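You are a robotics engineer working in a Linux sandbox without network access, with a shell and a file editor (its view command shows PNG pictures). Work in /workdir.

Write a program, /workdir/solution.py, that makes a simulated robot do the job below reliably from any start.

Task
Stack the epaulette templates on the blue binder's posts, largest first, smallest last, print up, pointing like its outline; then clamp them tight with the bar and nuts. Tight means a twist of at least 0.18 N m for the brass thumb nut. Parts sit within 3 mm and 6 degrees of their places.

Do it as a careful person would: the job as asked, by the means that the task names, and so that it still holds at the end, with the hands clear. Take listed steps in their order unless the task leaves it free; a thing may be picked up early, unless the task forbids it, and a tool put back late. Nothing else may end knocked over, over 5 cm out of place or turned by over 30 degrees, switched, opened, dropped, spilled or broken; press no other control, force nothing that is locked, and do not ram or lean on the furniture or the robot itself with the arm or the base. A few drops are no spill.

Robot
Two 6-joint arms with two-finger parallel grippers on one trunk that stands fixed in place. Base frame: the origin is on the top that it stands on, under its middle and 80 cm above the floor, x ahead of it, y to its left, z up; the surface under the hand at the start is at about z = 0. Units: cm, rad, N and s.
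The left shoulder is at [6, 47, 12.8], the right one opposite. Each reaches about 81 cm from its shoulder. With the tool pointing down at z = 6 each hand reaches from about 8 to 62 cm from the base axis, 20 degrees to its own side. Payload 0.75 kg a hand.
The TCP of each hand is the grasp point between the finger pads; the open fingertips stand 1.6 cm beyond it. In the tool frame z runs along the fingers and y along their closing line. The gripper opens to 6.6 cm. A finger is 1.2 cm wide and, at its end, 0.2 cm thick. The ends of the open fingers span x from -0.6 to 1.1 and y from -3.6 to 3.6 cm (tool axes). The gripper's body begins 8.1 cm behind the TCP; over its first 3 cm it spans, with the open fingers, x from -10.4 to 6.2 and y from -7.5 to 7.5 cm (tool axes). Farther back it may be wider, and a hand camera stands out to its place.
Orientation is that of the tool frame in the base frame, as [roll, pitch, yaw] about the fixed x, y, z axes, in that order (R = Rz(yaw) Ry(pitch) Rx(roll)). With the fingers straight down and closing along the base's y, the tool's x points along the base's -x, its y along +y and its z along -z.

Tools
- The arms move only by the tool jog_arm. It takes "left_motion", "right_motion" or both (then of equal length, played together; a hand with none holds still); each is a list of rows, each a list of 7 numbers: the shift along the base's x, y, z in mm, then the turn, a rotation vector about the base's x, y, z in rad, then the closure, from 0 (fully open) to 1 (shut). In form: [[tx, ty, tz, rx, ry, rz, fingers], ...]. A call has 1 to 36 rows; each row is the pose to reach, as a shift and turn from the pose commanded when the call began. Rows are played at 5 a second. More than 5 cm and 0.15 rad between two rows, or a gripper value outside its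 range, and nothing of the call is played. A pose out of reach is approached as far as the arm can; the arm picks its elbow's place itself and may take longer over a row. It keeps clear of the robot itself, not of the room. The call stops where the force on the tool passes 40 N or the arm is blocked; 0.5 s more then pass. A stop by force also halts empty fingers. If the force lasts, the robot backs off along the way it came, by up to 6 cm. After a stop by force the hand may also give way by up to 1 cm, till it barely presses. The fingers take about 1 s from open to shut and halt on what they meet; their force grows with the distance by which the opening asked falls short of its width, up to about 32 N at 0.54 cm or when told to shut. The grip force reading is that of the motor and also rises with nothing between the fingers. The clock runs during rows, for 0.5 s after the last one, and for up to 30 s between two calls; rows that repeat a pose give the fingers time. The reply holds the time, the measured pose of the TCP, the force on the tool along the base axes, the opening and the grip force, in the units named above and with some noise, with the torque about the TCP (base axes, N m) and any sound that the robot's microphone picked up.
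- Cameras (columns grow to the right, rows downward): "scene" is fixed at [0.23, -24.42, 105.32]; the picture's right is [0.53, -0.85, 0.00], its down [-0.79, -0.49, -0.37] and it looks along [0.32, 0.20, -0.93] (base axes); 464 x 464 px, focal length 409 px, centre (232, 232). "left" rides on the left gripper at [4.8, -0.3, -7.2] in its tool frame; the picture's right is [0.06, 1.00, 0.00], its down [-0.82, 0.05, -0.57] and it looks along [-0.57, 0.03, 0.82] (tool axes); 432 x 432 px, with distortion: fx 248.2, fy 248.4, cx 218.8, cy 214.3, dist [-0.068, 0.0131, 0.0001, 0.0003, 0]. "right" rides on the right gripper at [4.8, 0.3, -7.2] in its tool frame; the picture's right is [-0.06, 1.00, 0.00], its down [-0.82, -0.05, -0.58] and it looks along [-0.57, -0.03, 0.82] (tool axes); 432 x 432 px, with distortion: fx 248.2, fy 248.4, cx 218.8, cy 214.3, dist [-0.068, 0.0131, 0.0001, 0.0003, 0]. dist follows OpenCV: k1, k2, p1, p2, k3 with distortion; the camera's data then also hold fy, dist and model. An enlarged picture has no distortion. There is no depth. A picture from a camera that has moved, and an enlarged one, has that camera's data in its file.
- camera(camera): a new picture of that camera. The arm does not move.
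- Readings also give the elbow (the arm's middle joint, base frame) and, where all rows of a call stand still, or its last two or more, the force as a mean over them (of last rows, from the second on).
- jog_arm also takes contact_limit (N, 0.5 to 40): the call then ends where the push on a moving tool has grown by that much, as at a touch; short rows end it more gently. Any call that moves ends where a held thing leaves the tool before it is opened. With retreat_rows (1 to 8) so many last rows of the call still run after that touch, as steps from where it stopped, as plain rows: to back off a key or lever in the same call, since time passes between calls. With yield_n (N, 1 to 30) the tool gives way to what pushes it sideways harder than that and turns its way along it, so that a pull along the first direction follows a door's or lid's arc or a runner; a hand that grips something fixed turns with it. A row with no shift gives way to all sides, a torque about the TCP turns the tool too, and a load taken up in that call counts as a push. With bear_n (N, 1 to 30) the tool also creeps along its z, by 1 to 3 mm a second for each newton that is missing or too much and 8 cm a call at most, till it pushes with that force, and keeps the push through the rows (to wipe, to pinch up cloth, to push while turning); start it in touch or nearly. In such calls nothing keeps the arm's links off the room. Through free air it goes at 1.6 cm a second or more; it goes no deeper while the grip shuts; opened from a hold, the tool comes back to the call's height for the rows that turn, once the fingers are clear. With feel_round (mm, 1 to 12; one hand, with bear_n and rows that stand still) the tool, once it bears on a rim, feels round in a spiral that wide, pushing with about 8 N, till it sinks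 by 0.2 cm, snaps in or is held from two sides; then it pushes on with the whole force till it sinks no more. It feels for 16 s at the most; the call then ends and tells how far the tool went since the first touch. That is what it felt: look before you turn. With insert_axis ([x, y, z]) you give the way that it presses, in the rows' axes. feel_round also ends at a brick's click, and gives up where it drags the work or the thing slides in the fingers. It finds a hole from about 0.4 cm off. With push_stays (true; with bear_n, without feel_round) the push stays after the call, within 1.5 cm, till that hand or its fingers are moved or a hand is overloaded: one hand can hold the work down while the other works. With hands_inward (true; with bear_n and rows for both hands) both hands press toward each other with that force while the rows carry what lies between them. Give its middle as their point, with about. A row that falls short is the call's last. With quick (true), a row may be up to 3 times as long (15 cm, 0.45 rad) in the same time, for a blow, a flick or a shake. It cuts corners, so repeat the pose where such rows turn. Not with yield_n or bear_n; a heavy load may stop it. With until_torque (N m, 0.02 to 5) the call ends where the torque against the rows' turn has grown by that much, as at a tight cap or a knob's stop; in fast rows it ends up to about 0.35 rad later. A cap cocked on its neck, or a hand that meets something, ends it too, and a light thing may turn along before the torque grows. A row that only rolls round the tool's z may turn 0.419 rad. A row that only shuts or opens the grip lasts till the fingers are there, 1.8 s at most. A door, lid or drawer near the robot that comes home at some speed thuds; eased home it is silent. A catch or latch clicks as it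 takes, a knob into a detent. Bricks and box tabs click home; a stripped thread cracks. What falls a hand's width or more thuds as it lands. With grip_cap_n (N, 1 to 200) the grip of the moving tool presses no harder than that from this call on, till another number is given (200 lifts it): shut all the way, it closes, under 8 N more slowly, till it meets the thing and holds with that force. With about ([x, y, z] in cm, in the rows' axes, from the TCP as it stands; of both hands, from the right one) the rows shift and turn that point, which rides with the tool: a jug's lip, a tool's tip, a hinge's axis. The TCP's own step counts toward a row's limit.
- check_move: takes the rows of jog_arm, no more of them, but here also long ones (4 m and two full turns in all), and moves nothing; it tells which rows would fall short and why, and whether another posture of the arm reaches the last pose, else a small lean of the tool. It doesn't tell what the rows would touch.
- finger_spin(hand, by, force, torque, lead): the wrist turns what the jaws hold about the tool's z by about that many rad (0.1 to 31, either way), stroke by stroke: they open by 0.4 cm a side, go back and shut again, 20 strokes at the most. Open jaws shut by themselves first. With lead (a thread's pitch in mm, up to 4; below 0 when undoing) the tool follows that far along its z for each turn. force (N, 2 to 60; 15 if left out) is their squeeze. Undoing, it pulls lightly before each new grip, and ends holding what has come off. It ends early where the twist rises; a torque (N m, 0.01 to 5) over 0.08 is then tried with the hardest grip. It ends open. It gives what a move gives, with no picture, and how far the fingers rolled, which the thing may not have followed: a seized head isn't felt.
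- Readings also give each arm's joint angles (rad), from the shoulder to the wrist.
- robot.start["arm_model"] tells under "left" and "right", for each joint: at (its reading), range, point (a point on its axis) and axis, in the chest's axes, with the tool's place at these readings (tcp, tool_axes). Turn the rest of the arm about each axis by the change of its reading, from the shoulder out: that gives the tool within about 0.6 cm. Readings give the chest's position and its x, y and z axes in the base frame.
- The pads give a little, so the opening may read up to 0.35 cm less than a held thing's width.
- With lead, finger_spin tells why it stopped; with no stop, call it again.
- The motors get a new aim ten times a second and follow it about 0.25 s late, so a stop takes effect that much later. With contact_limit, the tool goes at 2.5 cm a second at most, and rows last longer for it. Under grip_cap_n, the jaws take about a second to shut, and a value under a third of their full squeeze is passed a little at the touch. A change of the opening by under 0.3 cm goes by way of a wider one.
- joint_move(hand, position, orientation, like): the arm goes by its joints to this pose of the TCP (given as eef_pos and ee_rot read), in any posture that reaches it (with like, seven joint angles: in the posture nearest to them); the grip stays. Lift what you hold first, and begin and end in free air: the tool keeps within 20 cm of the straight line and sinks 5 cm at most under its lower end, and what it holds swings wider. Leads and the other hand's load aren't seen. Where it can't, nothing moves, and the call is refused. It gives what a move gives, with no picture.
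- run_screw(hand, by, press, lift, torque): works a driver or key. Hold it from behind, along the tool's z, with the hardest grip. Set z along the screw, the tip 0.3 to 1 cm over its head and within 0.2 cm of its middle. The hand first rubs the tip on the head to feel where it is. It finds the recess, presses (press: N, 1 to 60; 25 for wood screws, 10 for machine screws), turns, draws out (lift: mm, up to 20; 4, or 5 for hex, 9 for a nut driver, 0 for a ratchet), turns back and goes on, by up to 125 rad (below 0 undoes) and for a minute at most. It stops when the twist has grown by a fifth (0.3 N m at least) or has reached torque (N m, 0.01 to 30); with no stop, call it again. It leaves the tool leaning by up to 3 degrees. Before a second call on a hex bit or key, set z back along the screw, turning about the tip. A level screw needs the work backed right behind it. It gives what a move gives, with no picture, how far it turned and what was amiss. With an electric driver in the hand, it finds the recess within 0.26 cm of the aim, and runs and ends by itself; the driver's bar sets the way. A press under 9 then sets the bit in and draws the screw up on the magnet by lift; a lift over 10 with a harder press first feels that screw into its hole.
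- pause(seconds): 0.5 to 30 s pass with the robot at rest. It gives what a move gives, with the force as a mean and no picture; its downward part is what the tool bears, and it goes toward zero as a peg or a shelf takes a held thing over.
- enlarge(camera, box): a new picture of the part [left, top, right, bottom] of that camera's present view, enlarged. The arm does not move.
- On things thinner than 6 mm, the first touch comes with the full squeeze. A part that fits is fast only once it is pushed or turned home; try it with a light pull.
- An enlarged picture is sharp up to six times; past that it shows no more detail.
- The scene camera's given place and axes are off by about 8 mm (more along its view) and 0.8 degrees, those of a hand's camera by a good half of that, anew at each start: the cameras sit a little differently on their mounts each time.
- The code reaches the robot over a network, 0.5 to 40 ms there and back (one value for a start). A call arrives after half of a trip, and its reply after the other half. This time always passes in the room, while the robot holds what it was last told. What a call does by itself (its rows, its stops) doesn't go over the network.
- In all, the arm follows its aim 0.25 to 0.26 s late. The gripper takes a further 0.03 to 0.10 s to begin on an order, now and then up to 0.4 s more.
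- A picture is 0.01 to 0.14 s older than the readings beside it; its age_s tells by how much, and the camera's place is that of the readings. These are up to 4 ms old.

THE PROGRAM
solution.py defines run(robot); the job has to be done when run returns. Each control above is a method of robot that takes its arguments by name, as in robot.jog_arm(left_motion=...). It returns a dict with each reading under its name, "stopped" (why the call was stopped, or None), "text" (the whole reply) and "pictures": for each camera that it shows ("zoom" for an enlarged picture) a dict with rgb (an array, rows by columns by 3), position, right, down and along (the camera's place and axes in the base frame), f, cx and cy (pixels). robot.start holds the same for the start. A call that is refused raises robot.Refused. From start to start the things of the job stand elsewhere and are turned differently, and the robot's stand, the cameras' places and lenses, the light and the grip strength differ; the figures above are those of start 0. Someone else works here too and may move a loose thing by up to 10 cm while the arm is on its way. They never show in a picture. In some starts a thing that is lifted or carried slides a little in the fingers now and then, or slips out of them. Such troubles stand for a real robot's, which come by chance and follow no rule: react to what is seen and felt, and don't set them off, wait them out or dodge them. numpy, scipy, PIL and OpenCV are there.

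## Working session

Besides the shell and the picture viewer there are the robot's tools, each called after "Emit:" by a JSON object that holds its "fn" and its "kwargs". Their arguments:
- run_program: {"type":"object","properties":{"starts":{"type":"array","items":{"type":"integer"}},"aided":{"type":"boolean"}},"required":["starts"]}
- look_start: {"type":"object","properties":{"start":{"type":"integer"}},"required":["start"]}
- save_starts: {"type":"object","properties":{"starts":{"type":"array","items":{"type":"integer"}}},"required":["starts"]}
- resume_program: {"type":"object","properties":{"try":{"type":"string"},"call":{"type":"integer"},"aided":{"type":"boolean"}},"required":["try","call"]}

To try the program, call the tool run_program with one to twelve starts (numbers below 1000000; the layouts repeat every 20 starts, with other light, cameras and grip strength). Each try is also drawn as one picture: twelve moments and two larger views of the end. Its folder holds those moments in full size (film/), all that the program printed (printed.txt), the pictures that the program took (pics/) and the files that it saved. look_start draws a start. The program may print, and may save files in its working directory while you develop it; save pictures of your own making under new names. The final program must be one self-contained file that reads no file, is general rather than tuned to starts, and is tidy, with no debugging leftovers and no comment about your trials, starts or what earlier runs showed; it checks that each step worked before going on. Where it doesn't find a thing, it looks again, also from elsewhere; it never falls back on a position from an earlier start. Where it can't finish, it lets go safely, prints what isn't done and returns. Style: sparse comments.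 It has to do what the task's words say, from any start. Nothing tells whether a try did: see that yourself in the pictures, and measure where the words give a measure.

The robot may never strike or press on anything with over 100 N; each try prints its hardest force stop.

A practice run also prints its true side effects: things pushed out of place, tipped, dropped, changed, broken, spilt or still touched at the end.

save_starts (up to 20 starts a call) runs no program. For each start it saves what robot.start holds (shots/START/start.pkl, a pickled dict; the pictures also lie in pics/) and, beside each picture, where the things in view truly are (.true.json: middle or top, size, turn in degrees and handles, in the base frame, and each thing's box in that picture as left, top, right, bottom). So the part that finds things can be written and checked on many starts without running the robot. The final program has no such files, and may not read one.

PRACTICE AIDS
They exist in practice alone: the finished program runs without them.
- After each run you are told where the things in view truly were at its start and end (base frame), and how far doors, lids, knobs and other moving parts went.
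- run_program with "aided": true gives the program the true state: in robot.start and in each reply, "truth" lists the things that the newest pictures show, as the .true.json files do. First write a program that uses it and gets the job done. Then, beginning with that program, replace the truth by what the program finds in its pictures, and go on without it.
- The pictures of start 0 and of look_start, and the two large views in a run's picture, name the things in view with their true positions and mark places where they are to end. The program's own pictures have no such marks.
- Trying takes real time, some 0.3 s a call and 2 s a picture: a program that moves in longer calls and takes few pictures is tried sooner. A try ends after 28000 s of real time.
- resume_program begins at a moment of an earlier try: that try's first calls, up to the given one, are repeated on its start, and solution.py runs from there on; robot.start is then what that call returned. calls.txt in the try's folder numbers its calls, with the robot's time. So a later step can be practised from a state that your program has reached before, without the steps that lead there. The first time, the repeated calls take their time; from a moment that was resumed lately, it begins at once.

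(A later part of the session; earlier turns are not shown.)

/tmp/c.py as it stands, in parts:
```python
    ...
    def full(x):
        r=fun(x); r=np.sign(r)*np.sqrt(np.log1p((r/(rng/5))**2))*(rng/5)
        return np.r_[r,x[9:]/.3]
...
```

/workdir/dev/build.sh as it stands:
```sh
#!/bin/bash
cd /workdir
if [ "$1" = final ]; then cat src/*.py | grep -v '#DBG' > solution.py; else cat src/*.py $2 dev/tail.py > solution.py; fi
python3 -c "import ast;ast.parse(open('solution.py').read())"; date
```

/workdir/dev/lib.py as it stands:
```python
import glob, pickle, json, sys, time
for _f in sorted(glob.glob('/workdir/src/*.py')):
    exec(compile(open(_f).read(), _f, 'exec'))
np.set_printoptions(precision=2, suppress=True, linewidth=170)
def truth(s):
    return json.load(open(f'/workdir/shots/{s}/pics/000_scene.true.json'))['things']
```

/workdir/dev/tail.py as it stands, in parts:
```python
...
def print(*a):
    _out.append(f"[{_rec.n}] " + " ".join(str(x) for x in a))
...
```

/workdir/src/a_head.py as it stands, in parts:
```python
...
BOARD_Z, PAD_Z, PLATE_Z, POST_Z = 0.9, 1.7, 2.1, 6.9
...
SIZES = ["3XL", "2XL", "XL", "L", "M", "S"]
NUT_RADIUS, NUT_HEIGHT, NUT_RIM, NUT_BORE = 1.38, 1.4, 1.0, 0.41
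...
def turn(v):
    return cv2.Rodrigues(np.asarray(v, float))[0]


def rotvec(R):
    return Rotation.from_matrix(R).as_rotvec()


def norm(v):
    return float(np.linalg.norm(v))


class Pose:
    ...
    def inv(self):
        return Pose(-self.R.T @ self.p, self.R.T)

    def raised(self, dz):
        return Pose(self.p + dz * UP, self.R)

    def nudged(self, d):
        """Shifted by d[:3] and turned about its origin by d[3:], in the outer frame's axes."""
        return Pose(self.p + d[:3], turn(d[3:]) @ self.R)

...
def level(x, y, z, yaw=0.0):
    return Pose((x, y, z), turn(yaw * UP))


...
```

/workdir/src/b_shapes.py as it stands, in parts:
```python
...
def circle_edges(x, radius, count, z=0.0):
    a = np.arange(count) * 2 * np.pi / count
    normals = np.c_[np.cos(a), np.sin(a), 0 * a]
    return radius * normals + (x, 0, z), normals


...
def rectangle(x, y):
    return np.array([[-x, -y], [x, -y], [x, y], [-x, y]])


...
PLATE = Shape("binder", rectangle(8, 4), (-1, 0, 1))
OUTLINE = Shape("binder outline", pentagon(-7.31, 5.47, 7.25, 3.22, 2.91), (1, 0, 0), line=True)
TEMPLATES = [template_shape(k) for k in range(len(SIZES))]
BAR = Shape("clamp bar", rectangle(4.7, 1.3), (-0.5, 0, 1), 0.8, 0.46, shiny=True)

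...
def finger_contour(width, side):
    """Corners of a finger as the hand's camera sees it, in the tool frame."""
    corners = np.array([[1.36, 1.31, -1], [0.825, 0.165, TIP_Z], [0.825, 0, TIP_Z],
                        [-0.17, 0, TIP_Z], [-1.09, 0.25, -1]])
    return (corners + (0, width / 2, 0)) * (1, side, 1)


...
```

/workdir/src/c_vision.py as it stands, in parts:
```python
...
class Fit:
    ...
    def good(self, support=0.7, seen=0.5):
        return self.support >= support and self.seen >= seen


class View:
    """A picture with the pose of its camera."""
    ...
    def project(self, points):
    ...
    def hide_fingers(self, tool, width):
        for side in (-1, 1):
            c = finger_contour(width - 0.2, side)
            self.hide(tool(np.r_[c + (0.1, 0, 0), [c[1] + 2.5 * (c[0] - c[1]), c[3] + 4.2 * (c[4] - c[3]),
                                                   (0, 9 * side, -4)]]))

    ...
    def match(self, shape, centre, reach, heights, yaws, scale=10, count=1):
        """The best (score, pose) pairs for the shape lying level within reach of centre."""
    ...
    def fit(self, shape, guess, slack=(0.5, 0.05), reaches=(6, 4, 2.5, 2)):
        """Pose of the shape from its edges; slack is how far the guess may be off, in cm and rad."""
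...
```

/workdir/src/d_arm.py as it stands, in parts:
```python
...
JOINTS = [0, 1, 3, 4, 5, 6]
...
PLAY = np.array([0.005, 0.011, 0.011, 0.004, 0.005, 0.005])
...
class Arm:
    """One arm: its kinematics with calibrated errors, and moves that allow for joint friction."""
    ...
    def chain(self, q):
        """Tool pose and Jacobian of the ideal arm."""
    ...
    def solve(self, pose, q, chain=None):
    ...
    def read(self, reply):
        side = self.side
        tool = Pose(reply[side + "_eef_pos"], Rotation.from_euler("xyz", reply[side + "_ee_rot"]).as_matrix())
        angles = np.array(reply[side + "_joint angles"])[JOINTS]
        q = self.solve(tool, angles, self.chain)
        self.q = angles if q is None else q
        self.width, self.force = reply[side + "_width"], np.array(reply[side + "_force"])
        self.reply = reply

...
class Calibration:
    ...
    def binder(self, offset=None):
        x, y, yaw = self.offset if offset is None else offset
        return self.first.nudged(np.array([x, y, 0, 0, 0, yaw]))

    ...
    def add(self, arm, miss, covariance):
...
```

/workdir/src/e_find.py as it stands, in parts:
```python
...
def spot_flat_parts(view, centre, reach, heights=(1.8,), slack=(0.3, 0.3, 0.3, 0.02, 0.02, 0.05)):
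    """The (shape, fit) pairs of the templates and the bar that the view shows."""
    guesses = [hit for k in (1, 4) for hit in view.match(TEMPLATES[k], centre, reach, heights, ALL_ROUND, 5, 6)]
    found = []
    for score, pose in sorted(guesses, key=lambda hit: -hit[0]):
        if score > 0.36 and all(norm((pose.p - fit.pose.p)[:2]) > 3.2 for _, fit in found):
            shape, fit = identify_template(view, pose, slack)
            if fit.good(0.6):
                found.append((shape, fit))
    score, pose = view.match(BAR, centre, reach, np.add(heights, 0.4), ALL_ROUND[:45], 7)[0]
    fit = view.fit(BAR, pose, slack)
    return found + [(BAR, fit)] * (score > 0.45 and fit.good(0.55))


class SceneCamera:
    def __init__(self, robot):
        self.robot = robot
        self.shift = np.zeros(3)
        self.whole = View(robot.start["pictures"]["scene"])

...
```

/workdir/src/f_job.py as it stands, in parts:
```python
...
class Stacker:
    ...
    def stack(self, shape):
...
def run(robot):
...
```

```bash
cd /workdir && python3 - <<'E'
p='src/e_find.py'
s=open(p).read()
s=s.replace("    return found + [(BAR, fit)] * (score > 0.45 and fit.good(0.55))\n","    if score > 0.45 and fit.good(0.55):\n        found.append((BAR, fit))\n    return found\n")
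open(p,'w').write(s)
E
cat > dev/mock.py <<'E'
# offline stand-in for smoke tests: python3 dev/mock.py START [slip=NAME:call] 
import sys, pickle, json, copy, time
exec(open('/workdir/dev/lib.py').read())
class Refused(Exception): pass
class Mock:
    Refused = Refused
    def __init__(s, n, events=None):
        s.start = pickle.load(open(f'/workdir/shots/{n}/start.pkl', 'rb'))
        s.arms = {k: Arm(s, k) for k in ('left', 'right')}
        s.cmd = {k: a.q.copy() for k, a in s.arms.items()}
        s.pics = copy.deepcopy(s.start['pictures']); s.scene = View(s.pics['scene']).pose
        b = {0:(0,0)}
        th = truth(n); bar = [t for t in th if t['name'] == 'clamp bar'][0]['middle']
        bx, by = bar[0] + 7.5, bar[1]; s.board = (bx, by); Y = -np.pi / 2
        s.binder = level(bx + 3, by, PLATE_Z, Y)
        s.parts = {TEMPLATES[k]: level(bx + dx, by + dy, 2.1, Y) for k, (dx, dy) in enumerate([(0, 21.8), (-8, -21.8), (8, -21.8), (-8, 21.8), (8, 21.8), (0, -21.8)])}
        s.parts[BAR] = level(bx - 7.5, by, 2.5, Y)
        nuts = [t['middle'] for t in th if 'nut' in t['name']] + [[bx + 15, by + 5, .7], [bx - 3, by - 9, 1.6]]
        for i in (0, 1): s.parts[f'nut{i}'] = level(nuts[i][0], nuts[i][1], nuts[i][2] + .7)
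        s.held = {}; s.t = 0; s.n = 0; s.events = events or {}; s.stack = []; s.carried = 0
    def reply(s, stopped=None, text=''):
        r = dict(t=s.t, stopped=stopped, text=text, pictures={})
        for k, a in s.arms.items():
            T = a.chain(a.q)[0]; q = np.zeros(7); q[JOINTS] = a.q
            r.update({k + '_eef_pos': T.p, k + '_ee_rot': Rotation.from_matrix(T.R).as_euler('xyz'), k + '_joint angles': q, k + '_width': a.width,
                      k + '_force': np.zeros(3), k + '_mean force': np.zeros(3), k + '_torque': np.zeros(3), k + '_finger_force': 32.0 * (k in s.held)})
        return r
    def size(s, o): return (2.76, 1.4) if isinstance(o, str) else (o.width, o.thickness)
    def drop(s, k):
        o, _ = s.held.pop(k); P = s.parts[o]; l = s.binder.inv()(P.p)
        if isinstance(o, str) and min(norm(l[:2] - (x, 0)) for x in (-3, 3)) < .2: s.parts[o] = level(*P.p[:2], min(P.p[2], POST_Z + 1.2))
        elif not isinstance(o, str) and norm(l[:2]) < .2:
            s.stack.append(o); s.parts[o] = s.binder.raised(sum(x.thickness for x in s.stack))
        else: s.parts[o] = level(*P.p[:2], s.size(o)[1] + (.9 if abs(P.p[0] - s.board[0]) < 11.8 and abs(P.p[1] - s.board[1]) < 30.5 else 0), P.yaw)
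        print('      mock: dropped', getattr(o, 'name', o), s.parts[o].p)
    def fingers(s, k, w):
        a = s.arms[k]; T = a.chain(a.q)[0]
        if k in s.held and w > s.size(s.held[k][0])[0]: s.drop(k)
        if k not in s.held:
            for o, P in s.parts.items():
                l = T.inv()(P.p)
                if abs(l[0] - .33) < (1 if isinstance(o, str) else 3) and abs(l[1]) < 1 and -.5 < l[2] < 1.8 and w < s.size(o)[0] <= a.width + .01:
                    s.held[k] = (o, T.inv() @ P); s.carried += 1
                    if o in s.stack: s.stack.remove(o)
        a.width = s.size(s.held[k][0])[0] if k in s.held else w
    def jog_arm(s, left_motion=None, right_motion=None, **o):
        s.n += 1
        for k, rows in (('left', left_motion), ('right', right_motion)):
            if rows is None: continue
            a = s.arms[k]; O = a.chain(s.cmd[k])[0]; last = np.zeros(6)
            assert 1 <= len(rows) <= 36
            for r in rows:
                d = np.r_[np.array(r[:3]) / 10, r[3:6]]
                assert norm(d[:3] - last[:3]) <= 5 and norm(rotvec(turn(d[3:]) @ turn(last[3:]).T)) <= .15 and 0 <= r[6] <= 1, (d, last); last = d
                q = a.solve(O.nudged(d), s.cmd[k], a.chain); assert q is not None
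                assert np.all(q > a.range[:, 0]) and np.all(q < a.range[:, 1]), q
                s.cmd[k] = q; a.q = np.clip(a.q, q - PLAY, q + PLAY); s.t += .2
                if k in s.held: s.parts[s.held[k][0]] = a.chain(a.q)[0] @ s.held[k][1]
                s.fingers(k, 6.6 * (1 - r[6]))
                ev = s.events.get(s.carried)
                if ev and k in s.held and ev(s, k):
                    del s.events[s.carried]; a.width = 0; s.cmd[k] = a.q.copy()
                    return s.reply('stopped in row 1: the held thing left the tool; the commanded pose is now the measured one')
        s.t += .5
        return s.reply()
    def pause(s, seconds): return s.reply()
    def finger_spin(s, hand, by, force=15, torque=None, lead=0):
        a = s.arms[hand]; s.fingers(hand, 0); text = 'rolled'
        if hand in s.held:
            o = s.held[hand][0]; P = s.parts[o]; dz = min(by / 2 / np.pi * lead / 10, P.p[2] - 6.7)
            s.cmd[hand] = a.solve(a.chain(s.cmd[hand])[0].raised(-dz), s.cmd[hand], a.chain); a.q = a.solve(a.chain(a.q)[0].raised(-dz), a.q, a.chain)
            s.held.pop(hand); s.parts[o] = P.raised(-dz); text = MOCK_SPIN(by, P.p[2] - dz < 6.701, torque)
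        a.width = 3.6
        return s.reply(text=text)
    def render(s, pic, pose, k=None):
        pic = dict(pic, position=pose.p, right=pose.R[:, 0], down=pose.R[:, 1], along=pose.R[:, 2]); v = View(pic, pose)
        n = pic['rgb'].shape[0]; im = np.full((2 * n, 2 * n, 3), (50, 35, 32), np.uint8)
        def uv(P, close=True):
            P = np.asarray(P, float); Q = np.roll(P, -1, 0); P = np.concatenate([np.linspace(a, b, 12 if len(P) < 10 else 1, endpoint=False) for a, b in zip(P, Q)])
            return np.round((v.project(P) * 2 + .5) * 16).astype(np.int32)
        def poly(P, c): cv2.fillPoly(im, [uv(P)], c, cv2.LINE_8, 4)
        z0 = lambda c, z=0: np.c_[c, np.full(len(c), z)]
        poly(level(*s.board, .9)(z0(rectangle(11.8, 30.5))), (140, 105, 70)); poly(s.binder(z0(PLATE.corners)), (70, 100, 160))
        cv2.polylines(im, [uv(s.binder(z0(OUTLINE.corners)))], True, (230, 230, 230), max(1, int(.22 * 2 * v.focal[0] / norm(pose.p - s.binder.p))), cv2.LINE_8, 4)
        for o, P in sorted(s.parts.items(), key=lambda x: x[1].p[2]):
            if isinstance(o, str):
                for z in np.linspace(-1, 0, 8): poly(P(circle_edges(0, NUT_RADIUS, 32, z)[0]), (120, 90, 35) if z < 0 else (215, 170, 70))
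                poly(P(circle_edges(0, NUT_BORE, 20)[0]), (35, 25, 15))
            else:
                poly(P(z0(o.corners)), (200, 205, 215) if o is BAR else (245, 220, 130))
                if o is not BAR and P.R[2, 2] > 0: poly(P(z0(rectangle(1.2, .5))), (50, 50, 60))
                for x in (-3, 3): poly(P(circle_edges(x, .45, 20)[0]), (50, 35, 25))
        if k:
            a = s.arms[k]
            for side in (-1, 1):
                c = finger_contour(a.width, side); poly(a.chain(a.q)[0](np.r_[[c[1] + 2.2 * (c[0] - c[1])], c[1:4], [c[3] + 3 * (c[4] - c[3])], [(0, 9 * side, -4)]]), (15, 15, 15))
        pic['rgb'] = np.clip(cv2.GaussianBlur(cv2.resize(im, (n, n), interpolation=cv2.INTER_AREA), (0, 0), .6) + np.random.normal(0, 2, (n, n, 3)), 0, 255).astype(np.uint8)
        s.last = pic['rgb']; return pic
    def camera(s, camera):
        if camera == 'scene': return dict(pictures={camera: s.render(s.pics['scene'], s.scene)})
        a = s.arms[camera]; return dict(pictures={camera: s.render(s.pics[camera], a.chain(a.q)[0] @ a.given_mount, camera)})
    def enlarge(s, camera, box):
        p = dict(s.pics[camera]); n = p['rgb'].shape[0]; g = n / max(box[2] - box[0], box[3] - box[1])
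        p.update(f=p['f'] * g, fy=None, dist=None, cx=(p['cx'] - box[0]) * g, cy=(p['cy'] - box[1]) * g)
        a = s.arms.get(camera)
        return dict(pictures={'zoom': s.render(p, a.chain(a.q)[0] @ a.given_mount if a else s.scene, camera if a else None)})
MOCK_SPIN = lambda by, tight, torque: 'tight' if tight else 'rolled'
def slip(height, d=(0, 0, 0)):
    def ev(m, k):
        o = m.held[k][0]
        if m.parts[o].p[2] > height:
            m.parts[o] = m.parts[o].nudged(np.array([d[0], d[1], 0, 0, 0, d[2]])); m.drop(k); return True
    return ev
if __name__ == '__main__':
    m = Mock(int(sys.argv[1]), eval(sys.argv[2]) if len(sys.argv) > 2 else None); t = time.time()
    try: run(m)
    finally: cv2.imwrite('/tmp/mock.png', m.last[..., ::-1])
    print('done', m.t, time.time() - t, [o.name for o in m.stack], [m.parts[f'nut{i}'].p for i in (0, 1)])
E
timeout 500 python3 dev/mock.py 1 "{1:slip(6,(1,-9,.5))}" 2>&1 | grep -v "  gap" | head -70
```

```text
Traceback (most recent call last):
  File "/workdir/dev/mock.py", line 115, in <module>
    m = Mock(int(sys.argv[1]), eval(sys.argv[2]) if len(sys.argv) > 2 else None); t = time.time()
  File "/workdir/dev/mock.py", line 13, in __init__
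    th = truth(n); bar = [t for t in th if t['name'] == 'clamp bar'][0]['middle']
                         ~~~~~~~~~~~~~~~~~~~~~~~~~~~~~~~~~~~~~~~~~~~~~~^^^^^^^^^^
KeyError: 'middle'
```

```bash
cd /workdir && python3 -c "
import json;print([t for t in json.load(open('shots/1/pics/000_scene.true.json'))['things'] if 'nut' in t['name']][0])"
```

```text
{'name': 'brass thumb nut', 'centre': [52.6, 11.5, 0.7], 'size': [2.8, 2.8, 1.4], 'yaw': -157.0, 'tilt': 0, 'foot_top_z': [0.0, 1.4], 'box': [251, 109, 265, 123]}
```

```bash
cd /workdir && sed -i "s/\['middle'\]/['centre']/g" dev/mock.py && timeout 500 python3 dev/mock.py 1 "{1:slip(6,(1,-9,.5))}" 2>&1 | grep -v "  gap" | cut -c1-150 | head -60
```

```text
binder 0.8922454714775085 [34.5  4.   2.1] -89.71887338539251
  binder left 1.00 1.00 [-0.  -0.  -0.   0.1 -0.2 -0.3] [-0.2 -0.1 -0. ]
  binder left 1.00 0.86 [-0.   0.  -0.  -0.1  0.1  0. ] [ 0.1  0.1 -0. ]
  binder left 1.00 0.97 [ 0.1 -0.2 -0.   0.   0.1  0. ] [ 0.2 -0.2 -0. ]
  binder left 1.00 1.00 [ 0.1  0.  -0.  -0.   0.  -0. ] [ 0.1  0.  -0. ]
  errors [-0.   0.  -0.   0.   0.   0.1] [ 0.   -0.   -0.03] [34.51  3.98  2.1 ] -89.9
  noted clamp bar [24.09  4.03  2.31] 90 0 False
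  noted template L [23.51 25.77  2.12] -90 2 False
  noted template 3XL [31.52 25.78  2.07] -90 1 False
  noted template 2XL [ 23.46 -17.81   2.27] -90 2 False
  noted template S [ 31.46 -17.81   2.25] -90 2 False
  noted template M [39.53 25.78  2.06] -90 2 False
  noted template XL [ 39.44 -17.8    2.24] -90 1 False
template 3XL 24.899999999999952 6.600000000000002
  sight template 3XL 0.85 1.00 1.00 [31.53 25.78  2.15] [-89.9   0.2]
  noted template 3XL [31.53 25.78  2.15] -90 0 True
  sight template 3XL 0.77 1.00 0.90 [31.53 25.78  2.12] [-89.9   0.1]
  at grasp [-0.1 -0.1 -0.  -0.   0.  -0. ]
  width 5.155 5.155
      mock: dropped template 3XL [32.5 16.8  1.3]
TROUBLE the left arm was stopped in row 1: the held thing left the tool; the commanded pose is now the measured one
  sight template 3XL 0.14 0.14 1.00 [30.32 26.87  2.05] [-90.7   0.9]
  noted template M [39.49 25.79  2.16] -90 1 True
  noted template L [23.55 25.76  2.15] -90 0 True
  binder right 0.91 1.00 [-0.2  0.  -0.1  0.4 -0.5 -0.2] [-0.6 -0.3 -0.1]
  binder right 0.90 0.90 [ 0.4  0.2  0.2 -0.4  0.2  0. ] [0.6 0.5 0.2]
  binder right 0.92 0.96 [ 0.   0.1  0.1 -0.1  0.   0. ] [0.1 0.2 0.1]
  binder right 0.91 1.00 [ 0.1  0.1  0.1 -0.1  0.1  0. ] [0.1 0.2 0.1]
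  errors [ 0.  0. -0.  0.  0. -0.] [ 0.01  0.   -0.04] [34.48  3.98  2.1 ] -90.0
  sight template 2XL 0.83 1.00 1.00 [ 23.49 -17.81   2.19] [-90.    0.2]
  noted template 2XL [ 23.49 -17.81   2.19] -90 0 True
  sight template XL 0.63 1.00 1.00 [ 39.49 -17.8    2.18] [-90.    0.2]
  noted template XL [ 39.49 -17.8    2.18] -90 0 True
  noted template 3XL [32.32 16.66  1.68] -61 1 False
  sight template 3XL 0.85 0.99 1.00 [32.49 16.78  1.36] [-61.3   0.2]
  noted template 3XL [32.49 16.78  1.36] -61 0 True
  sight template 3XL 0.77 0.98 0.90 [32.5  16.78  1.34] [-61.3   0.3]
  at grasp [-0. -0.  0. -0.  0.  0.]
  width 5.155 5.155
  held 1.00 0.81 [ 0.  -0.  -0.1 -0.1  0.1 -0. ] sd [0.03 0.05 0.08 0.09 0.27 0.04]
  held 1.00 0.81 [ 0.  0. -0. -0. -0.  0.] sd [0.03 0.05 0.07 0.09 0.26 0.04]
  holes [-3.01  0.01 -0.8   2.99  0.01 -0.8 ]
      mock: dropped template 3XL [34.5  4.   2.5]
  binder left 1.00 0.99 [ 0.   0.   0.  -0.1  0.1  0. ] [0.1 0.1 0. ]
  placed 0.88 1.00 [ 0.  -0.   0.8 -0.   0.5 -0. ]
template 2XL 96.20000000000059 69.60000000000034
  sight template 2XL 0.85 1.00 1.00 [ 23.49 -17.8    2.19] [-90.    0.2]
  noted template 2XL [ 23.49 -17.8    2.19] -90 0 True
  sight template 2XL 0.79 1.00 0.92 [ 23.5  -17.79   2.16] [-89.9   0.1]
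  at grasp [ 0. -0.  0. -0. -0. -0.]
  width 4.852631578947369 4.852631578947369
  held 1.00 0.78 [ 0.  -0.  -0.   0.1  0.1 -0.1] sd [0.04 0.05 0.07 0.09 0.34 0.04]
  held 1.00 0.78 [-0.  0. -0.  0. -0. -0.] sd [0.04 0.05 0.07 0.09 0.35 0.04]
  holes [-3.   0.  -0.8  3.  -0.  -0.8]
      mock: dropped template 2XL [34.5  4.   2.9]
  binder right 1.00 1.00 [ 0.   0.1  0.3 -0.2  0.1  0. ] [0.2 0.3 0.3]
  placed 0.73 1.00 [-0.2 -0.   4.6  1.9 -0.8 -0.3]
template XL 99.50000000000063 126.00000000000087
  sight template XL 0.85 1.00 1.00 [ 39.52 -17.79   2.17] [-90.    0.4]
  noted template XL [ 39.52 -17.79   2.17] -90 0 True
```

```bash
cd /workdir && dev/build.sh
```

```text
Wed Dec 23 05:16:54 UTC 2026
```

Emit:
{"fn": "run_program", "kwargs": {"starts": [1,14,3]}}

```text
start 1: the program ran to its end; ended at 268 s after 208 calls; force stops 0; side effects: none; picture: runs/009_start1/film.png
truly, at the start (base frame, cm): epaulette template middle [31.5, 25.8, 1.9], turned -90.0 degrees; epaulette template middle [23.5, -17.8, 1.9], turned -90.0 degrees; epaulette template middle [39.5, -17.8, 1.9], turned -90.0 degrees; epaulette template middle [23.5, 25.8, 1.9], turned -90.0 degrees; epaulette template middle [39.5, 25.8, 1.9], turned -90.0 degrees; epaulette template middle [31.5, -17.8, 1.9], turned -90.0 degrees; clamp bar middle [24.0, 4.0, 2.1], turned -90.0 degrees; brass thumb nut middle [52.6, 11.5, 0.7], turned -157.0 degrees; brass thumb nut middle [20.2, -8.3, 1.6], turned -89.0 degrees; template binder middle [34.5, 4.0, 3.9], turned -90.0 degrees; template board middle [31.5, 4.0, 0.9], turned -90.0 degrees; iron pattern weight middle [24.0, 40.0, 2.4], turned 90.0 degrees; rubber stamp middle [43.0, 41.0, 3.9], turned 115.0 degrees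; iron pattern weight middle [31.5, 44.5, 2.4], turned 90.0 degrees; pencil middle [60.0, 28.0, 0.4], turned 158.0 degrees; tape measure middle [57.4, -29.7, 0.8], its own corners [[62.9, -55.5, 1.2], [50.6, 6.6, 1.6], [50.6, 6.5, 0.0], [62.8, -54.4, 0.0]], 50% lying open
truly, at the end (base frame, cm): epaulette template middle [34.6, 4.0, 2.3], turned -90.0 degrees; epaulette template middle [34.6, 3.9, 2.7], turned -90.0 degrees; epaulette template middle [34.6, 4.0, 3.1], turned -91.0 degrees; epaulette template middle [34.6, 4.0, 3.5], turned -90.0 degrees; epaulette template middle [34.6, 4.0, 3.9], turned -90.0 degrees; epaulette template middle [34.5, 4.0, 4.2], turned -90.0 degrees; clamp bar middle [34.5, 4.0, 4.8], turned -90.0 degrees; brass thumb nut middle [52.6, 11.5, 0.7], turned -157.0 degrees; brass thumb nut middle [20.2, -8.3, 1.6], turned -89.0 degrees; pen pot middle [25.0, 54.0, 4.9], turned 90.0 degrees; blank pattern card middle [31.2, -46.5, 0.1], turned 90.0 degrees; iron pattern weight middle [31.5, 44.5, 2.4], turned 90.0 degrees; iron pattern weight middle [24.0, 40.0, 2.4], turned 90.0 degrees; rubber stamp middle [43.0, 41.0, 3.9], turned 115.0 degrees; ink pad middle [42.0, 52.5, 0.8], turned 90.0 degrees; cuff tab pattern middle [53.5, -47.9, 0.1], turned 90.0 degrees

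start 14: the program ran to its end; ended at 344 s after 251 calls; force stops 0; side effects: none; picture: runs/009_start14/film.png
truly, at the start (base frame, cm): epaulette template middle [31.5, 35.8, 1.9], turned -90.0 degrees; epaulette template middle [23.5, -7.8, 1.9], turned -90.0 degrees; epaulette template middle [39.5, -7.8, 1.9], turned -90.0 degrees; epaulette template middle [23.5, 35.8, 1.9], turned -90.0 degrees; epaulette template middle [39.5, 35.8, 1.9], turned -90.0 degrees; epaulette template middle [31.5, -7.8, 1.9], turned -90.0 degrees; clamp bar middle [24.0, 14.0, 2.1], turned -90.0 degrees; brass thumb nut middle [26.1, 3.0, 1.6], turned -33.0 degrees; brass thumb nut middle [33.8, 0.7, 1.6], turned 77.0 degrees; template binder middle [34.5, 14.0, 3.9], turned -90.0 degrees; template board middle [31.5, 14.0, 0.9], turned -90.0 degrees; iron pattern weight middle [24.0, 50.0, 2.4], turned 90.0 degrees; rubber stamp middle [43.0, 51.0, 3.9], turned 115.0 degrees; iron pattern weight middle [31.5, 54.5, 2.4], turned 90.0 degrees; pen pot middle [25.0, 64.0, 4.9], turned 90.0 degrees; eraser middle [55.0, 50.0, 0.6], turned 140.0 degrees
truly, at the end (base frame, cm): epaulette template middle [34.5, 14.0, 2.3], turned -90.0 degrees; epaulette template middle [34.4, 14.0, 2.7], turned -90.0 degrees; epaulette template middle [34.4, 14.0, 3.1], turned -90.0 degrees; epaulette template middle [34.5, 13.9, 3.5], turned -90.0 degrees; epaulette template middle [34.5, 14.1, 3.9], turned -91.0 degrees; epaulette template middle [34.7, 16.0, 7.1], turned -91.0 degrees; clamp bar middle [24.0, 14.0, 2.1], turned -90.0 degrees; brass thumb nut middle [26.1, 3.0, 1.6], turned -33.0 degrees; brass thumb nut middle [33.9, 1.0, 1.6], turned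 75.0 degrees; template binder middle [34.5, 14.0, 3.9], turned -90.0 degrees; template board middle [31.5, 14.0, 0.9], turned -90.0 degrees; blank pattern card middle [31.2, -36.5, 0.1], turned 90.0 degrees; pencil middle [60.0, 38.0, 0.4], turned 158.0 degrees; rubber stamp middle [43.0, 51.0, 3.9], turned 115.0 degrees; iron pattern weight middle [24.0, 50.0, 2.4], turned 90.0 degrees; cuff tab pattern middle [53.5, -37.9, 0.1], turned 90.0 degrees
EXC ion.py", line 915, in run
    _run(_rec)
    ~~~~^^^^^^
  File "solution.py", line 882, in run
    stacker.stack(shape)
    ~~~~~~~~~~~~~^^^^^^^
  File "solution.py", line 871, in stack
    raise Trouble(f"the {shape.name} is not on the posts")
<run_path>.Trouble: the template S is not on the posts

start 3: the program ran to its end; ended at 245 s after 147 calls; force stops 0; side effects: none; picture: runs/009_start3/film.png
truly, at the start (base frame, cm): epaulette template middle [26.5, 35.8, 1.9], turned -90.0 degrees; epaulette template middle [18.5, -7.8, 1.9], turned -90.0 degrees; epaulette template middle [34.5, -7.8, 1.9], turned -90.0 degrees; epaulette template middle [18.5, 35.8, 1.9], turned -90.0 degrees; epaulette template middle [34.5, 35.8, 1.9], turned -90.0 degrees; epaulette template middle [26.5, -7.8, 1.9], turned -90.0 degrees; clamp bar middle [19.0, 14.0, 2.1], turned -90.0 degrees; brass thumb nut middle [38.2, 20.6, 1.6], turned -124.0 degrees; brass thumb nut middle [15.9, 23.8, 1.6], turned 61.0 degrees; cuff tab pattern middle [48.5, -37.9, 0.1], turned 90.0 degrees; waist tab pattern middle [49.5, -37.2, 0.3], turned 90.0 degrees; pocket facing pattern middle [49.2, -37.1, 0.2], turned 90.0 degrees; foil wrapped pen middle [55.9, -46.2, 0.5], turned 172.0 degrees; amber ballpoint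 pen middle [55.6, -47.2, 0.4], turned 173.0 degrees; rubber stamp middle [38.0, 51.0, 3.9], turned 115.0 degrees; blank pattern card middle [26.2, -36.5, 0.1], turned 90.0 degrees
truly, at the end (base frame, cm): epaulette template middle [29.5, 14.0, 2.3], turned -91.0 degrees; epaulette template middle [29.7, 14.9, 7.1], turned -91.0 degrees; epaulette template middle [34.5, -7.8, 1.9], turned -90.0 degrees; epaulette template middle [18.5, 35.8, 1.9], turned -90.0 degrees; epaulette template middle [34.5, 35.8, 1.9], turned -90.0 degrees; epaulette template middle [26.5, -7.8, 1.9], turned -90.0 degrees; clamp bar middle [19.0, 14.0, 2.1], turned -90.0 degrees; brass thumb nut middle [38.2, 20.6, 1.6], turned -124.0 degrees; brass thumb nut middle [15.9, 23.8, 1.6], turned 61.0 degrees; template binder middle [29.6, 14.0, 3.9], turned -90.0 degrees; template board middle [26.5, 14.0, 0.9], turned -90.0 degrees; blank pattern card middle [26.2, -36.5, 0.1], turned 90.0 degrees; curved wooden ruler middle [48.0, -62.0, 0.4], turned 90.0 degrees; cuff tab pattern middle [48.5, -37.9, 0.1], turned 90.0 degrees; waist tab pattern middle [49.5, -37.2, 0.3], turned 90.0 degrees; pencil middle [55.0, 38.0, 0.4], turned 158.0 degrees
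EXC n.py", line 915, in run
    _run(_rec)
    ~~~~^^^^^^
  File "solution.py", line 882, in run
    stacker.stack(shape)
    ~~~~~~~~~~~~~^^^^^^^
  File "solution.py", line 871, in stack
    raise Trouble(f"the {shape.name} is not on the posts")
<run_path>.Trouble: the template 2XL is not on the posts
```

```bash
cd /workdir && grep -v "noted\|  binder \|^  File\|^    " runs/009_start1/out.txt | cut -c1-130 | head -75; echo ======; grep -v "noted\|  binder \|^  File\|^    " runs/009_start3/out.txt | cut -c1-130 | sed -n 18,80p
```

```text
[4] binder 0.8865342140197754 [34.25  3.35  2.1 ] -89.71887338539251
[12]   errors [0.  0.1 0.1 0.7 0.2 1.5] [-0.27 -0.23 -0.13] [34.21  3.76  2.1 ] -90.3
[19] template 3XL 26.8 6.7
[21]   sight template 3XL 0.81 0.99 0.96 [31.3  25.64  2.19] [-90.4   0.2]
[23]   sight template 3XL 0.76 1.00 0.87 [31.31 25.63  2.16] [-90.4   0.2]
[25]   at grasp [-0.6 -0.4 -0.  -0.2 -0.1  0.1]
[26]   width 5.08 5.155
[30]   held 0.97 0.79 [ 0.9 -0.2  0.2  0.1  0.3 -0.1] sd [0.03 0.06 0.07 0.09 0.25 0.04]
[31]   gap 0.6 [ 0.1  0.7 -2.1  0.   0.2  0.3] [ 1.6 -2.8 -0.2]
[32]   gap 0.3 [ 0.8  0.9 -1.3  0.  -0.3 -0.1] [ 0.2  1.6 -0.5]
[33]   gap 0.1 [-0.2 -0.3  0.9  0.  -0.2 -0.1] [-1.   2.3 -0.9]
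[35]   gap -0.3 [-1.   0.7 -1.1 -0.3  0.1  0.1] [ 0.6 -0.9  2.1]
[36]   gap -0.8 [ 0.6 -0.9 -2.2 -0.  -0.2  0. ] [-2.5  4.4 -0.6]
[37]   held 0.84 0.79 [ 0.  0.  0.  0.  0. -0.] sd [0.04 0.08 0.08 0.1  0.26 0.04]
[37]   holes [-2.91  0.07 -1.02  3.09  0.07 -1.02]
[38]   gap -2.0 [-1.   1.3 -3.6 -0.1  0.3 -0.1] [ 0.7 -0.5  0.7]
[39]   gap -3.2 [-1.   0.8 -3.2  0.2 -0.1 -0. ] [0.4 0.2 0.9]
[40]   gap -4.4 [-0.7  1.  -1.2 -0.1  0.3  0. ] [-0.9  1.6  5.5]
[43]   placed 0.86 0.97 [-0.2  0.8  1.1  1.1 -1.   0. ]
[43] template 2XL 64.5 6.7
[53]   errors [-0.6 -0.2 -0.1  3.5 -0.8  0.8] [-0.27 -0.13 -0.31] [34.57  4.3   2.1 ] -90.1
[56]   sight template 2XL 0.85 1.00 1.00 [ 23.64 -17.6    1.97] [-90.    0.6]
[58]   sight template 2XL 0.72 0.99 0.87 [ 23.67 -17.6    1.96] [-90.    0.4]
[60]   at grasp [-0.1 -0.2  0.6 -0.  -0.1  0.4]
[61]   width 4.75 4.852631578947369
[65]   held 0.84 0.77 [-0.9  0.7 -0.5  0.2 -0.1  0.4] sd [0.07 0.07 0.08 0.11 0.54 0.05]
[66]   gap 0.6 [ 0.2 -1.  -0.5 -0.3 -0.1  0.1] [ 1.4  1.9 -0.1]
[67]   gap 0.3 [-0.7  0.4 -0.4  0.4  0.2 -0.1] [0.8 1.7 0.2]
[68]   gap 0.1 [ 0.9 -0.2  3.  -0.  -0.2 -0. ] [-1.3 -3.9 -1. ]
[70]   gap -0.3 [-0.4  0.4  1.2  0.5  0.2 -0.2] [-0.6  0.6  0.8]
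[71]   gap -0.8 [-0.3 -0.4 -2.  -0.   0.2 -0.1] [-0.6  0.3  0.7]
[72]   held 0.75 0.77 [-0.1 -0.2 -0.   0.2 -0.3 -0. ] sd [0.08 0.11 0.08 0.11 0.6  0.04]
[72]   holes [-2.94 -0.04 -1.    3.06 -0.05 -1.01]
[73]   gap -1.9 [-0.6 -0.5 -2.8 -0.1  0.1 -0.2] [0.5 0.6 1.2]
[74]   gap -2.9 [-0.4 -0.2 -1.5 -0.1  0.1  0.1] [0.9 0.2 0.1]
[75]   gap -4.0 [-0.6 -0.7 -1.1 -0.1 -0.   0.1] [ 0.6 -1.   2.4]
[78]   placed 0.75 1.00 [-0.5  0.8  3.6  1.4 -0.7 -0.2]
[78] template XL 68.8 113.9
[82]   sight template XL 0.85 1.00 1.00 [ 39.73 -17.52   2.04] [-89.8   0.5]
[84]   sight template XL 0.77 1.00 0.90 [ 39.71 -17.52   2.03] [-89.9   0.5]
[86]   at grasp [ 0.4 -0.1  0.1 -0.2 -0.1 -0.2]
[87]   width 4.46 4.550000000000001
[91]   held 0.87 0.78 [-0.4  0.3  0.1  0.1 -0.5 -0. ] sd [0.06 0.07 0.08 0.11 0.56 0.04]
[92]   gap 0.6 [ 1.  -0.3  0.2  0.4 -0.1  0. ] [2.4 4.4 0.8]
[93]   gap 0.3 [ 1.5 -0.2  3.4  0.4 -0.2 -0. ] [-0.2 -1.3  0.8]
[94]   gap 0.1 [ 0.  -1.1  0.1 -0.1 -0.4 -0.2] [0.1 1.  0.1]
[96]   gap -0.3 [ 0.3  0.6 -1.9 -0.3  0.  -0. ] [-1.  -4.1 -1. ]
[97]   gap -0.8 [-0.2 -0.2 -3.  -0.   0.3 -0.1] [ 2.1  3.2 -0.1]
[98]   held 0.77 0.78 [ 0.   0.  -0.  -0.   0.2 -0. ] sd [0.08 0.19 0.11 0.15 0.7  0.04]
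[98]   holes [-2.98 -0.01 -1.1   3.02 -0.03 -1.1 ]
[99]   gap -2.2 [ 0.1 -0.9 -1.8 -0.2 -0.3  0.4] [0.5 1.2 0.3]
[100]   gap -3.6 [-0.8  0.  -1.3  0.2 -0.1  0. ] [ 0.7 -0.5  1.9]
[103]   placed 0.85 1.00 [-0.8 -0.1  0.1  1.   0.6 -0.1]
[103] template L 68.8 140.8
[107]   sight template L 0.85 0.97 1.00 [23.48 26.06  2.28] [-89.9   0.2]
[109]   sight template L 0.81 1.00 0.93 [23.46 26.06  2.22] [-89.9   0.1]
[111]   at grasp [ 0.  -0.5  0.1  0.  -0.1  0.4]
[112]   width 4.19 4.247058823529411
[116]   held 0.85 0.81 [-0.5 -0.3  0.4 -0.1 -0.3  0. ] sd [0.04 0.07 0.09 0.13 0.35 0.05]
[117]   gap 0.6 [-0.6 -0.  -0.3  0.1 -0.1  0.3] [-0.5 -0.9  1.2]
[118]   gap 0.3 [-0.2  0.7  1.  -0.3  0.3  0.3] [-0.1  0.6  0.3]
[119]   gap 0.1 [ 1.9 -1.3  0.9 -0.3 -0.   0.2] [-1.8  1.6 -0.1]
[121]   gap -0.3 [-0.1  0.5 -1.4  0.1 -0.1 -0.2] [ 1.1 -0.5  1. ]
[122]   gap -0.8 [-0.5  0.5 -0.4  0.3 -0.  -0.1] [ 0.8 -0.3  1.8]
[123]   held 0.82 0.82 [-0.1  0.3 -0.3  0.1 -0.1  0. ] sd [0.04 0.08 0.09 0.13 0.37 0.05]
[123]   holes [-3.08 -0.06 -0.86  2.92 -0.07 -0.9 ]
[124]   gap -2.0 [-0.6  0.4  0.  -0.2  0.2  0. ] [ 0.5 -0.8  0.9]
[125]   gap -3.1 [-0.5  0.9 -1.3  0.2 -0.  -0.1] [-0.1  0.   3.4]
[128]   placed 0.67 1.00 [ 0.   0.6 -0.3  0.3  0.9  0. ]
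[128] template M 171.3 146.0
[131]   sight template M 0.84 1.00 1.00 [39.5  26.17  2.21] [-90.    0.2]
[133]   sight template M 0.84 1.00 0.98 [39.52 26.18  2.16] [-90.    0.2]
[135]   at grasp [-0.2  0.   0.4  0.2  0.1  0.2]
[136]   width 3.86 3.9437499999999996
[140]   held 0.59 0.82 [ 0.4  0.3  1.9 -2.   0.7  0.6] sd [0.05 0.11 0.15 0.19 0.43 0.06]
======
[42]   gap -4.3 [-0.3 -1.6 -1.5 -0.4 -0.2 -0.1] [-4.5  8.3 26.2]
[45]   placed 0.83 1.00 [ 0.  -0.1  1.1  1.7 -0.7 -0.3]
[45] template 2XL 62.4 2.7
[55]   errors [-1.   0.2  0.1  2.   1.4  1.1] [ 0.23 -0.11 -0.08] [29.76 14.28  2.1 ] -90.2
[58]   sight template 2XL 0.86 1.00 1.00 [18.5  -7.51  2.11] [-89.8   0.5]
[60]   sight template 2XL 0.84 1.00 1.00 [18.42 -7.5   2.15] [-89.7   0.3]
[64]   at grasp [ 0.8 -0.4 -0.2  0.1 -0.1 -0.1]
[65]   width 4.76 4.852631578947369
[69]   held 0.52 0.91 [ 0.6  4.7  0.1 -0.7  8.3 -0.9] sd [0.06 0.17 0.15 0.2  0.46 0.05]
[69] TROUBLE the template 2XL is not seen in the hand
[74]   sight template 3XL 0.32 0.32 1.00 [17.33 -6.8   1.55] [-90.9   1.2]
[78]   sight template XL 0.84 1.00 1.00 [34.53 -7.63  1.9 ] [-89.8   0.8]
[82]   sight template L 0.58 1.00 1.00 [18.64 36.    2.14] [-90.1   1. ]
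[93]   sight template 2XL 0.34 0.40 0.97 [30.42 14.53  2.69] [-90.3   0.1]
[103]   sight template 2XL 0.34 0.42 0.96 [30.42 14.49  2.52] [-90.4   0.6]
[103] TROUBLE the template 2XL was not found
[114]   sight template 2XL 0.34 0.41 0.97 [30.43 14.51  2.71] [-90.7   1.5]
[124]   sight template 2XL 0.36 0.43 0.98 [30.44 14.54  2.57] [-90.6   1.5]
[124] TROUBLE the template 2XL was not found
[135]   sight template 3XL 0.33 0.42 0.88 [30.33 13.55  1.63] [-90.6   1.7]
[145]   sight template 3XL 0.33 0.44 0.92 [30.29 13.94  2.51] [-90.6   2. ]
[145] TROUBLE the template 2XL was not found
[147] Traceback (most recent call last):
<run_path>.Trouble: the template 2XL is not on the posts
```

```bash
cd /workdir && grep "held\|TROUBLE" runs/009_start14/out.txt runs/009_start1/out.txt | cut -d: -f2- | cut -c1-70 | tr '\n' ';'; cat > dev/views.py <<'E'
# python3 dev/views.py out RUN:N [RUN:N ...]  -> montage of logged pictures (call numbers as in out.txt)
import sys, pickle, cv2, numpy as np
cache = {}
def pic(run, n):
    if run not in cache: cache[run] = pickle.load(open(f'/workdir/runs/{run}/log.pkl', 'rb'))
    e = [e for e in cache[run] if e['kind'] == 'call' and e['n'] == n][0]
    return list(e['reply']['pictures'].values())[0]
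if __name__ == '__main__':
    ims = []; run = None
    for a in sys.argv[3:]:
        if ':' in a: run, a = a.split(':')
        im = cv2.resize(np.ascontiguousarray(pic(run, int(a))['rgb'][..., ::-1]), (432, 432)); cv2.putText(im, f'{run[4:]}:{a}', (4, 14), 0, .5, (0, 255, 0)); ims.append(im)
    c = int(sys.argv[2]); ims += [0 * ims[0]] * (-len(ims) % c)
    cv2.imwrite(sys.argv[1], np.vstack([np.hstack(ims[i:i + c]) for i in range(0, len(ims), c)]))
E
python3 dev/views.py /tmp/m.png 3 009_start3:69 93 009_start1:140 34 128 208
```

```text
[32]   held 0.99 0.83 [ 1.1  0.1  0.1 -0.   0.1 -0.1] sd [0.04 0.07 0.;[39]   held 0.84 0.83 [-0.   0.   0.   0.2 -0.2 -0. ] sd [0.04 0.08 0.;[72]   held 0.84 0.92 [-1.1  1.9  1.5  0.9 -0.   0.1] sd [0.04 0.08 0.;[79]   held 0.77 0.92 [-0.   0.1  0.1 -0.1 -0.1 -0. ] sd [0.04 0.1  0.;[101]   held 0.82 0.90 [ 0.1  0.1 -0.1  0.6  0.1 -1.6] sd [0.04 0.08 0;[108]   held 0.76 0.91 [ 0.   0.2 -0.  -0.2 -0.   0. ] sd [0.04 0.1  0;[126]   held 0.87 0.88 [-0.9  0.2 -0.1 -0.1  0.2  0.1] sd [0.04 0.06 0;[133]   held 0.63 0.88 [ 0.6  0.5  2.3 -2.6  0.6  0.7] sd [0.05 0.1  0;[150]   held 0.83 0.89 [ 0.1 -0.6 -0.3  0.4  0.  -0.5] sd [0.05 0.08 0;[157]   held 0.74 0.89 [ 0.1  0.4  0.5 -0.9  0.   0.2] sd [0.04 0.08 0;[178]   held 0.49 0.89 [-0.5  1.7 -0.8 -1.9  0.8  0.5] sd [0.15 0.18 0;[178] TROUBLE the template S is not seen in the hand;[204] TROUBLE the template S was not found;[225] TROUBLE the template S was not found;[249] TROUBLE the template S was not found;[30]   held 0.97 0.79 [ 0.9 -0.2  0.2  0.1  0.3 -0.1] sd [0.03 0.06 0.;[37]   held 0.84 0.79 [ 0.  0.  0.  0.  0. -0.] sd [0.04 0.08 0.08 0.1;[65]   held 0.84 0.77 [-0.9  0.7 -0.5  0.2 -0.1  0.4] sd [0.07 0.07 0.;[72]   held 0.75 0.77 [-0.1 -0.2 -0.   0.2 -0.3 -0. ] sd [0.08 0.11 0.;[91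]   held 0.87 0.78 [-0.4  0.3  0.1  0.1 -0.5 -0. ] sd [0.06 0.07 0.;[98]   held 0.77 0.78 [ 0.   0.  -0.  -0.   0.2 -0. ] sd [0.08 0.19 0.;[116]   held 0.85 0.81 [-0.5 -0.3  0.4 -0.1 -0.3  0. ] sd [0.04 0.07 0;[123]   held 0.82 0.82 [-0.1  0.3 -0.3  0.1 -0.1  0. ] sd [0.04 0.08 0;[140]   held 0.59 0.82 [ 0.4  0.3  1.9 -2.   0.7  0.6] sd [0.05 0.11 0;[147]   held 0.69 0.82 [-0.7 -0.   0.3 -0.3 -0.3 -0.4] sd [0.04 0.12 0;[166]   held 0.61 0.90 [-0.2 -0.6  0.   1.1 -0.5  0. ] sd [0.06 0.07 0;[173]   held 0.63 0.90 [-0.   0.1 -0.1 -0.4  0.1  0. ] sd [0.06 0.07 0;[193]   held 0.55 0.86 [ 2.1  1.5  4.6 -6.9 -0.9 -0.5] sd [0.05 0.08 0;[200]   held 0.81 0.86 [ 0.5 -1.2 -5.   8.2  0.3  0.6] sd [0.05 0.08 0;
```

View /tmp/m.png

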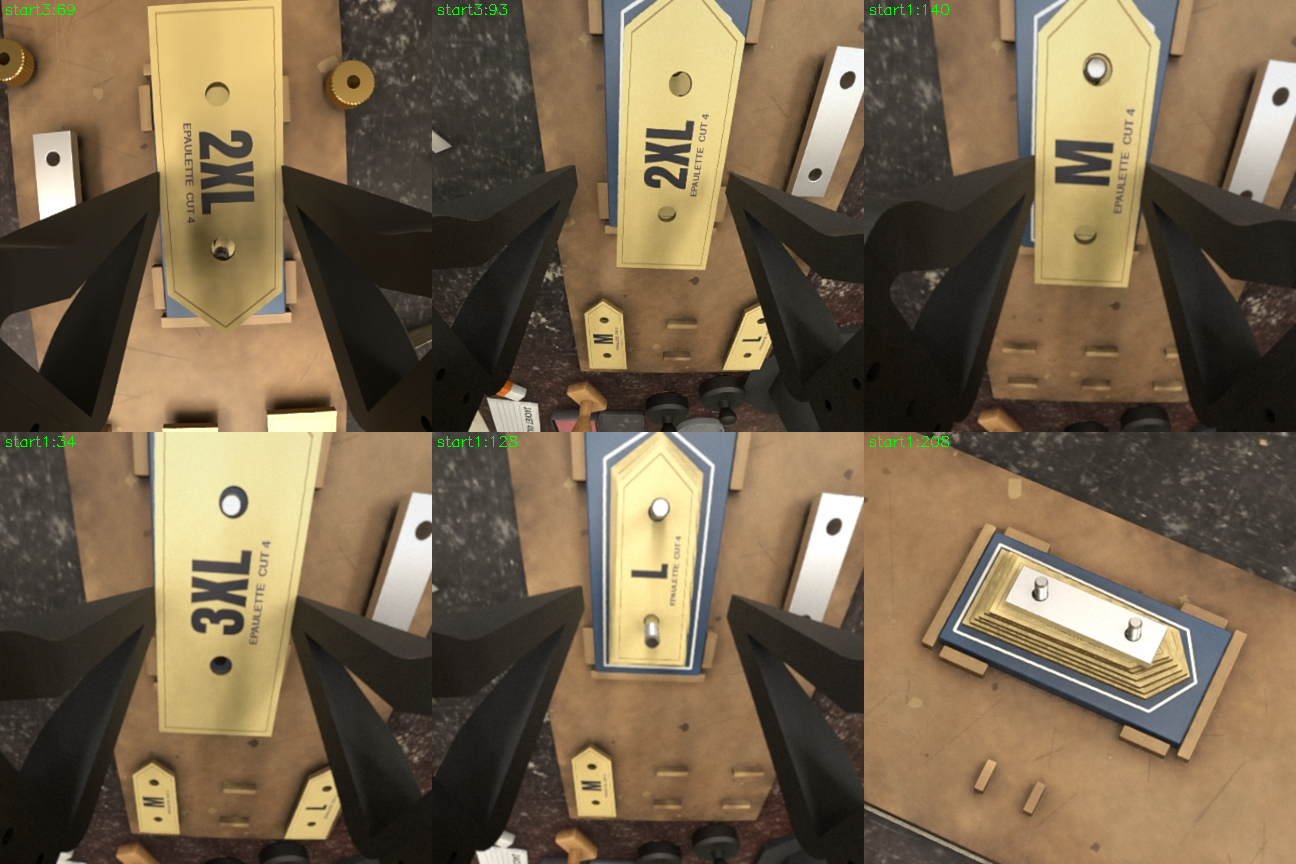

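```bash
cd /workdir && cat >> dev/lib.py <<'E'
_logs = {}
def log(run):
    if run not in _logs: _logs[run] = pickle.load(open(f'/workdir/runs/{run}/log.pkl', 'rb'))
    return _logs[run]
def logged_view(run, n, hide=True):
    L = log(run); c = [e for e in L if e['kind'] == 'call' and e['n'] == n][0]; pic = list(c['reply']['pictures'].values())[0]
    vs = [e for e in L if e['kind'] == 'view' and e['n'] == n]
    if not vs: return View(pic)
    v = View(pic, Pose(*vs[0]['pose'])); v.tool = Pose(*vs[0]['tool']); v.width = vs[0]['width']
    if hide: v.hide_fingers(v.tool, v.width)
    return v
def face(view, pose, hx=7.5, hy=3.2, s=60):
    x, y = np.meshgrid(np.arange(-hx, hx, 1 / s), np.arange(hy, -hy, -1 / s))
    uv = view.project(pose(np.dstack([x, y, 0 * x]))).astype(np.float32)
    return cv2.remap(view.rgb, uv[..., 0], uv[..., 1], cv2.INTER_CUBIC).clip(0, 255).astype(np.uint8)[..., ::-1].copy()
E
cat > /tmp/a.py <<'E'
exec(open('/workdir/dev/lib.py').read())
import re
ims=[]
for run in ['009_start1','009_start14']:
  done=set()
  for l in open(f'/workdir/runs/{run}/out.txt'):
    m=re.match(r'\[(\d+)\]\s+sight template (\S+) \S+ (\S+) \S+ \[(.*?)\] \[(.*?)\]',l)
    if not m or float(m[3])<.95 or m[2] in done: continue
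    done.add(m[2])
    k=SIZES.index(m[2]); sh=TEMPLATES[k]; v=logged_view(run,int(m[1]))
    f=v.fit(sh,level(*map(float,m[4].split()),np.radians(float(m[5].split()[0]))))
    if run.endswith('t1') and k in (0,3,5): ims.append(face(v,f.pose))
    c=sh.corners; out=[]
    for a,b in zip(c,np.roll(c,-1,0)):
        d=(b-a)/norm(b-a); n=np.array([d[1],-d[0]]); row=[]
        for ts in (np.linspace(.2,.45,20),np.linspace(.55,.8,20)):
            off=np.arange(.15,.7,.005); P=a+ts[:,None,None]*(b-a)-off[None,:,None]*n
            uv=v.project(f.pose(np.dstack([P,0*P[...,0]]))); pr=map_coordinates(v.rgb[...,1],[uv[...,1],uv[...,0]],order=3).mean(0)
            row.append(off[pr.argmin()])
        out.append(f"{row[0]:.3f}/{row[1]:.3f}({np.median(pr)-pr.min():.0f})")
    print(run,m[2],*out)
cv2.imwrite('/tmp/m.png',np.vstack(ims))
E
python3 /tmp/a.py
```

```text
009_start1 3XL 0.305/0.310(21) 0.310/0.310(39) 0.170/0.315(41) 0.310/0.290(19) 0.350/0.350(19)
009_start1 2XL 0.310/0.305(19) 0.310/0.315(22) 0.315/0.320(25) 0.295/0.310(17) 0.315/0.315(27)
009_start1 XL 0.305/0.305(16) 0.320/0.310(31) 0.320/0.320(31) 0.300/0.310(24) 0.325/0.325(33)
009_start1 L 0.300/0.310(19) 0.315/0.315(40) 0.320/0.320(39) 0.305/0.310(18) 0.350/0.350(20)
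009_start1 M 0.295/0.695(26) 0.305/0.310(36) 0.320/0.310(37) 0.695/0.310(21) 0.340/0.325(20)
009_start1 S 0.680/0.635(24) 0.305/0.320(18) 0.325/0.315(18) 0.695/0.320(13) 0.310/0.315(25)
009_start14 3XL 0.310/0.300(31) 0.305/0.155(75) 0.150/0.310(50) 0.305/0.290(28) 0.285/0.315(31)
009_start14 XL 0.310/0.290(18) 0.310/0.305(57) 0.315/0.310(54) 0.295/0.305(57) 0.325/0.330(30)
009_start14 2XL 0.295/0.310(36) 0.300/0.300(45) 0.300/0.300(40) 0.295/0.285(16) 0.315/0.310(32)
009_start14 L 0.300/0.300(30) 0.305/0.305(50) 0.315/0.310(50) 0.290/0.290(33) 0.305/0.310(29)
009_start14 M 0.310/0.650(34) 0.300/0.305(50) 0.310/0.305(51) 0.305/0.305(39) 0.320/0.305(36)
009_start14 S 0.695/0.695(35) 0.310/0.310(39) 0.315/0.315(36) 0.695/0.295(13) 0.315/0.305(23)
```

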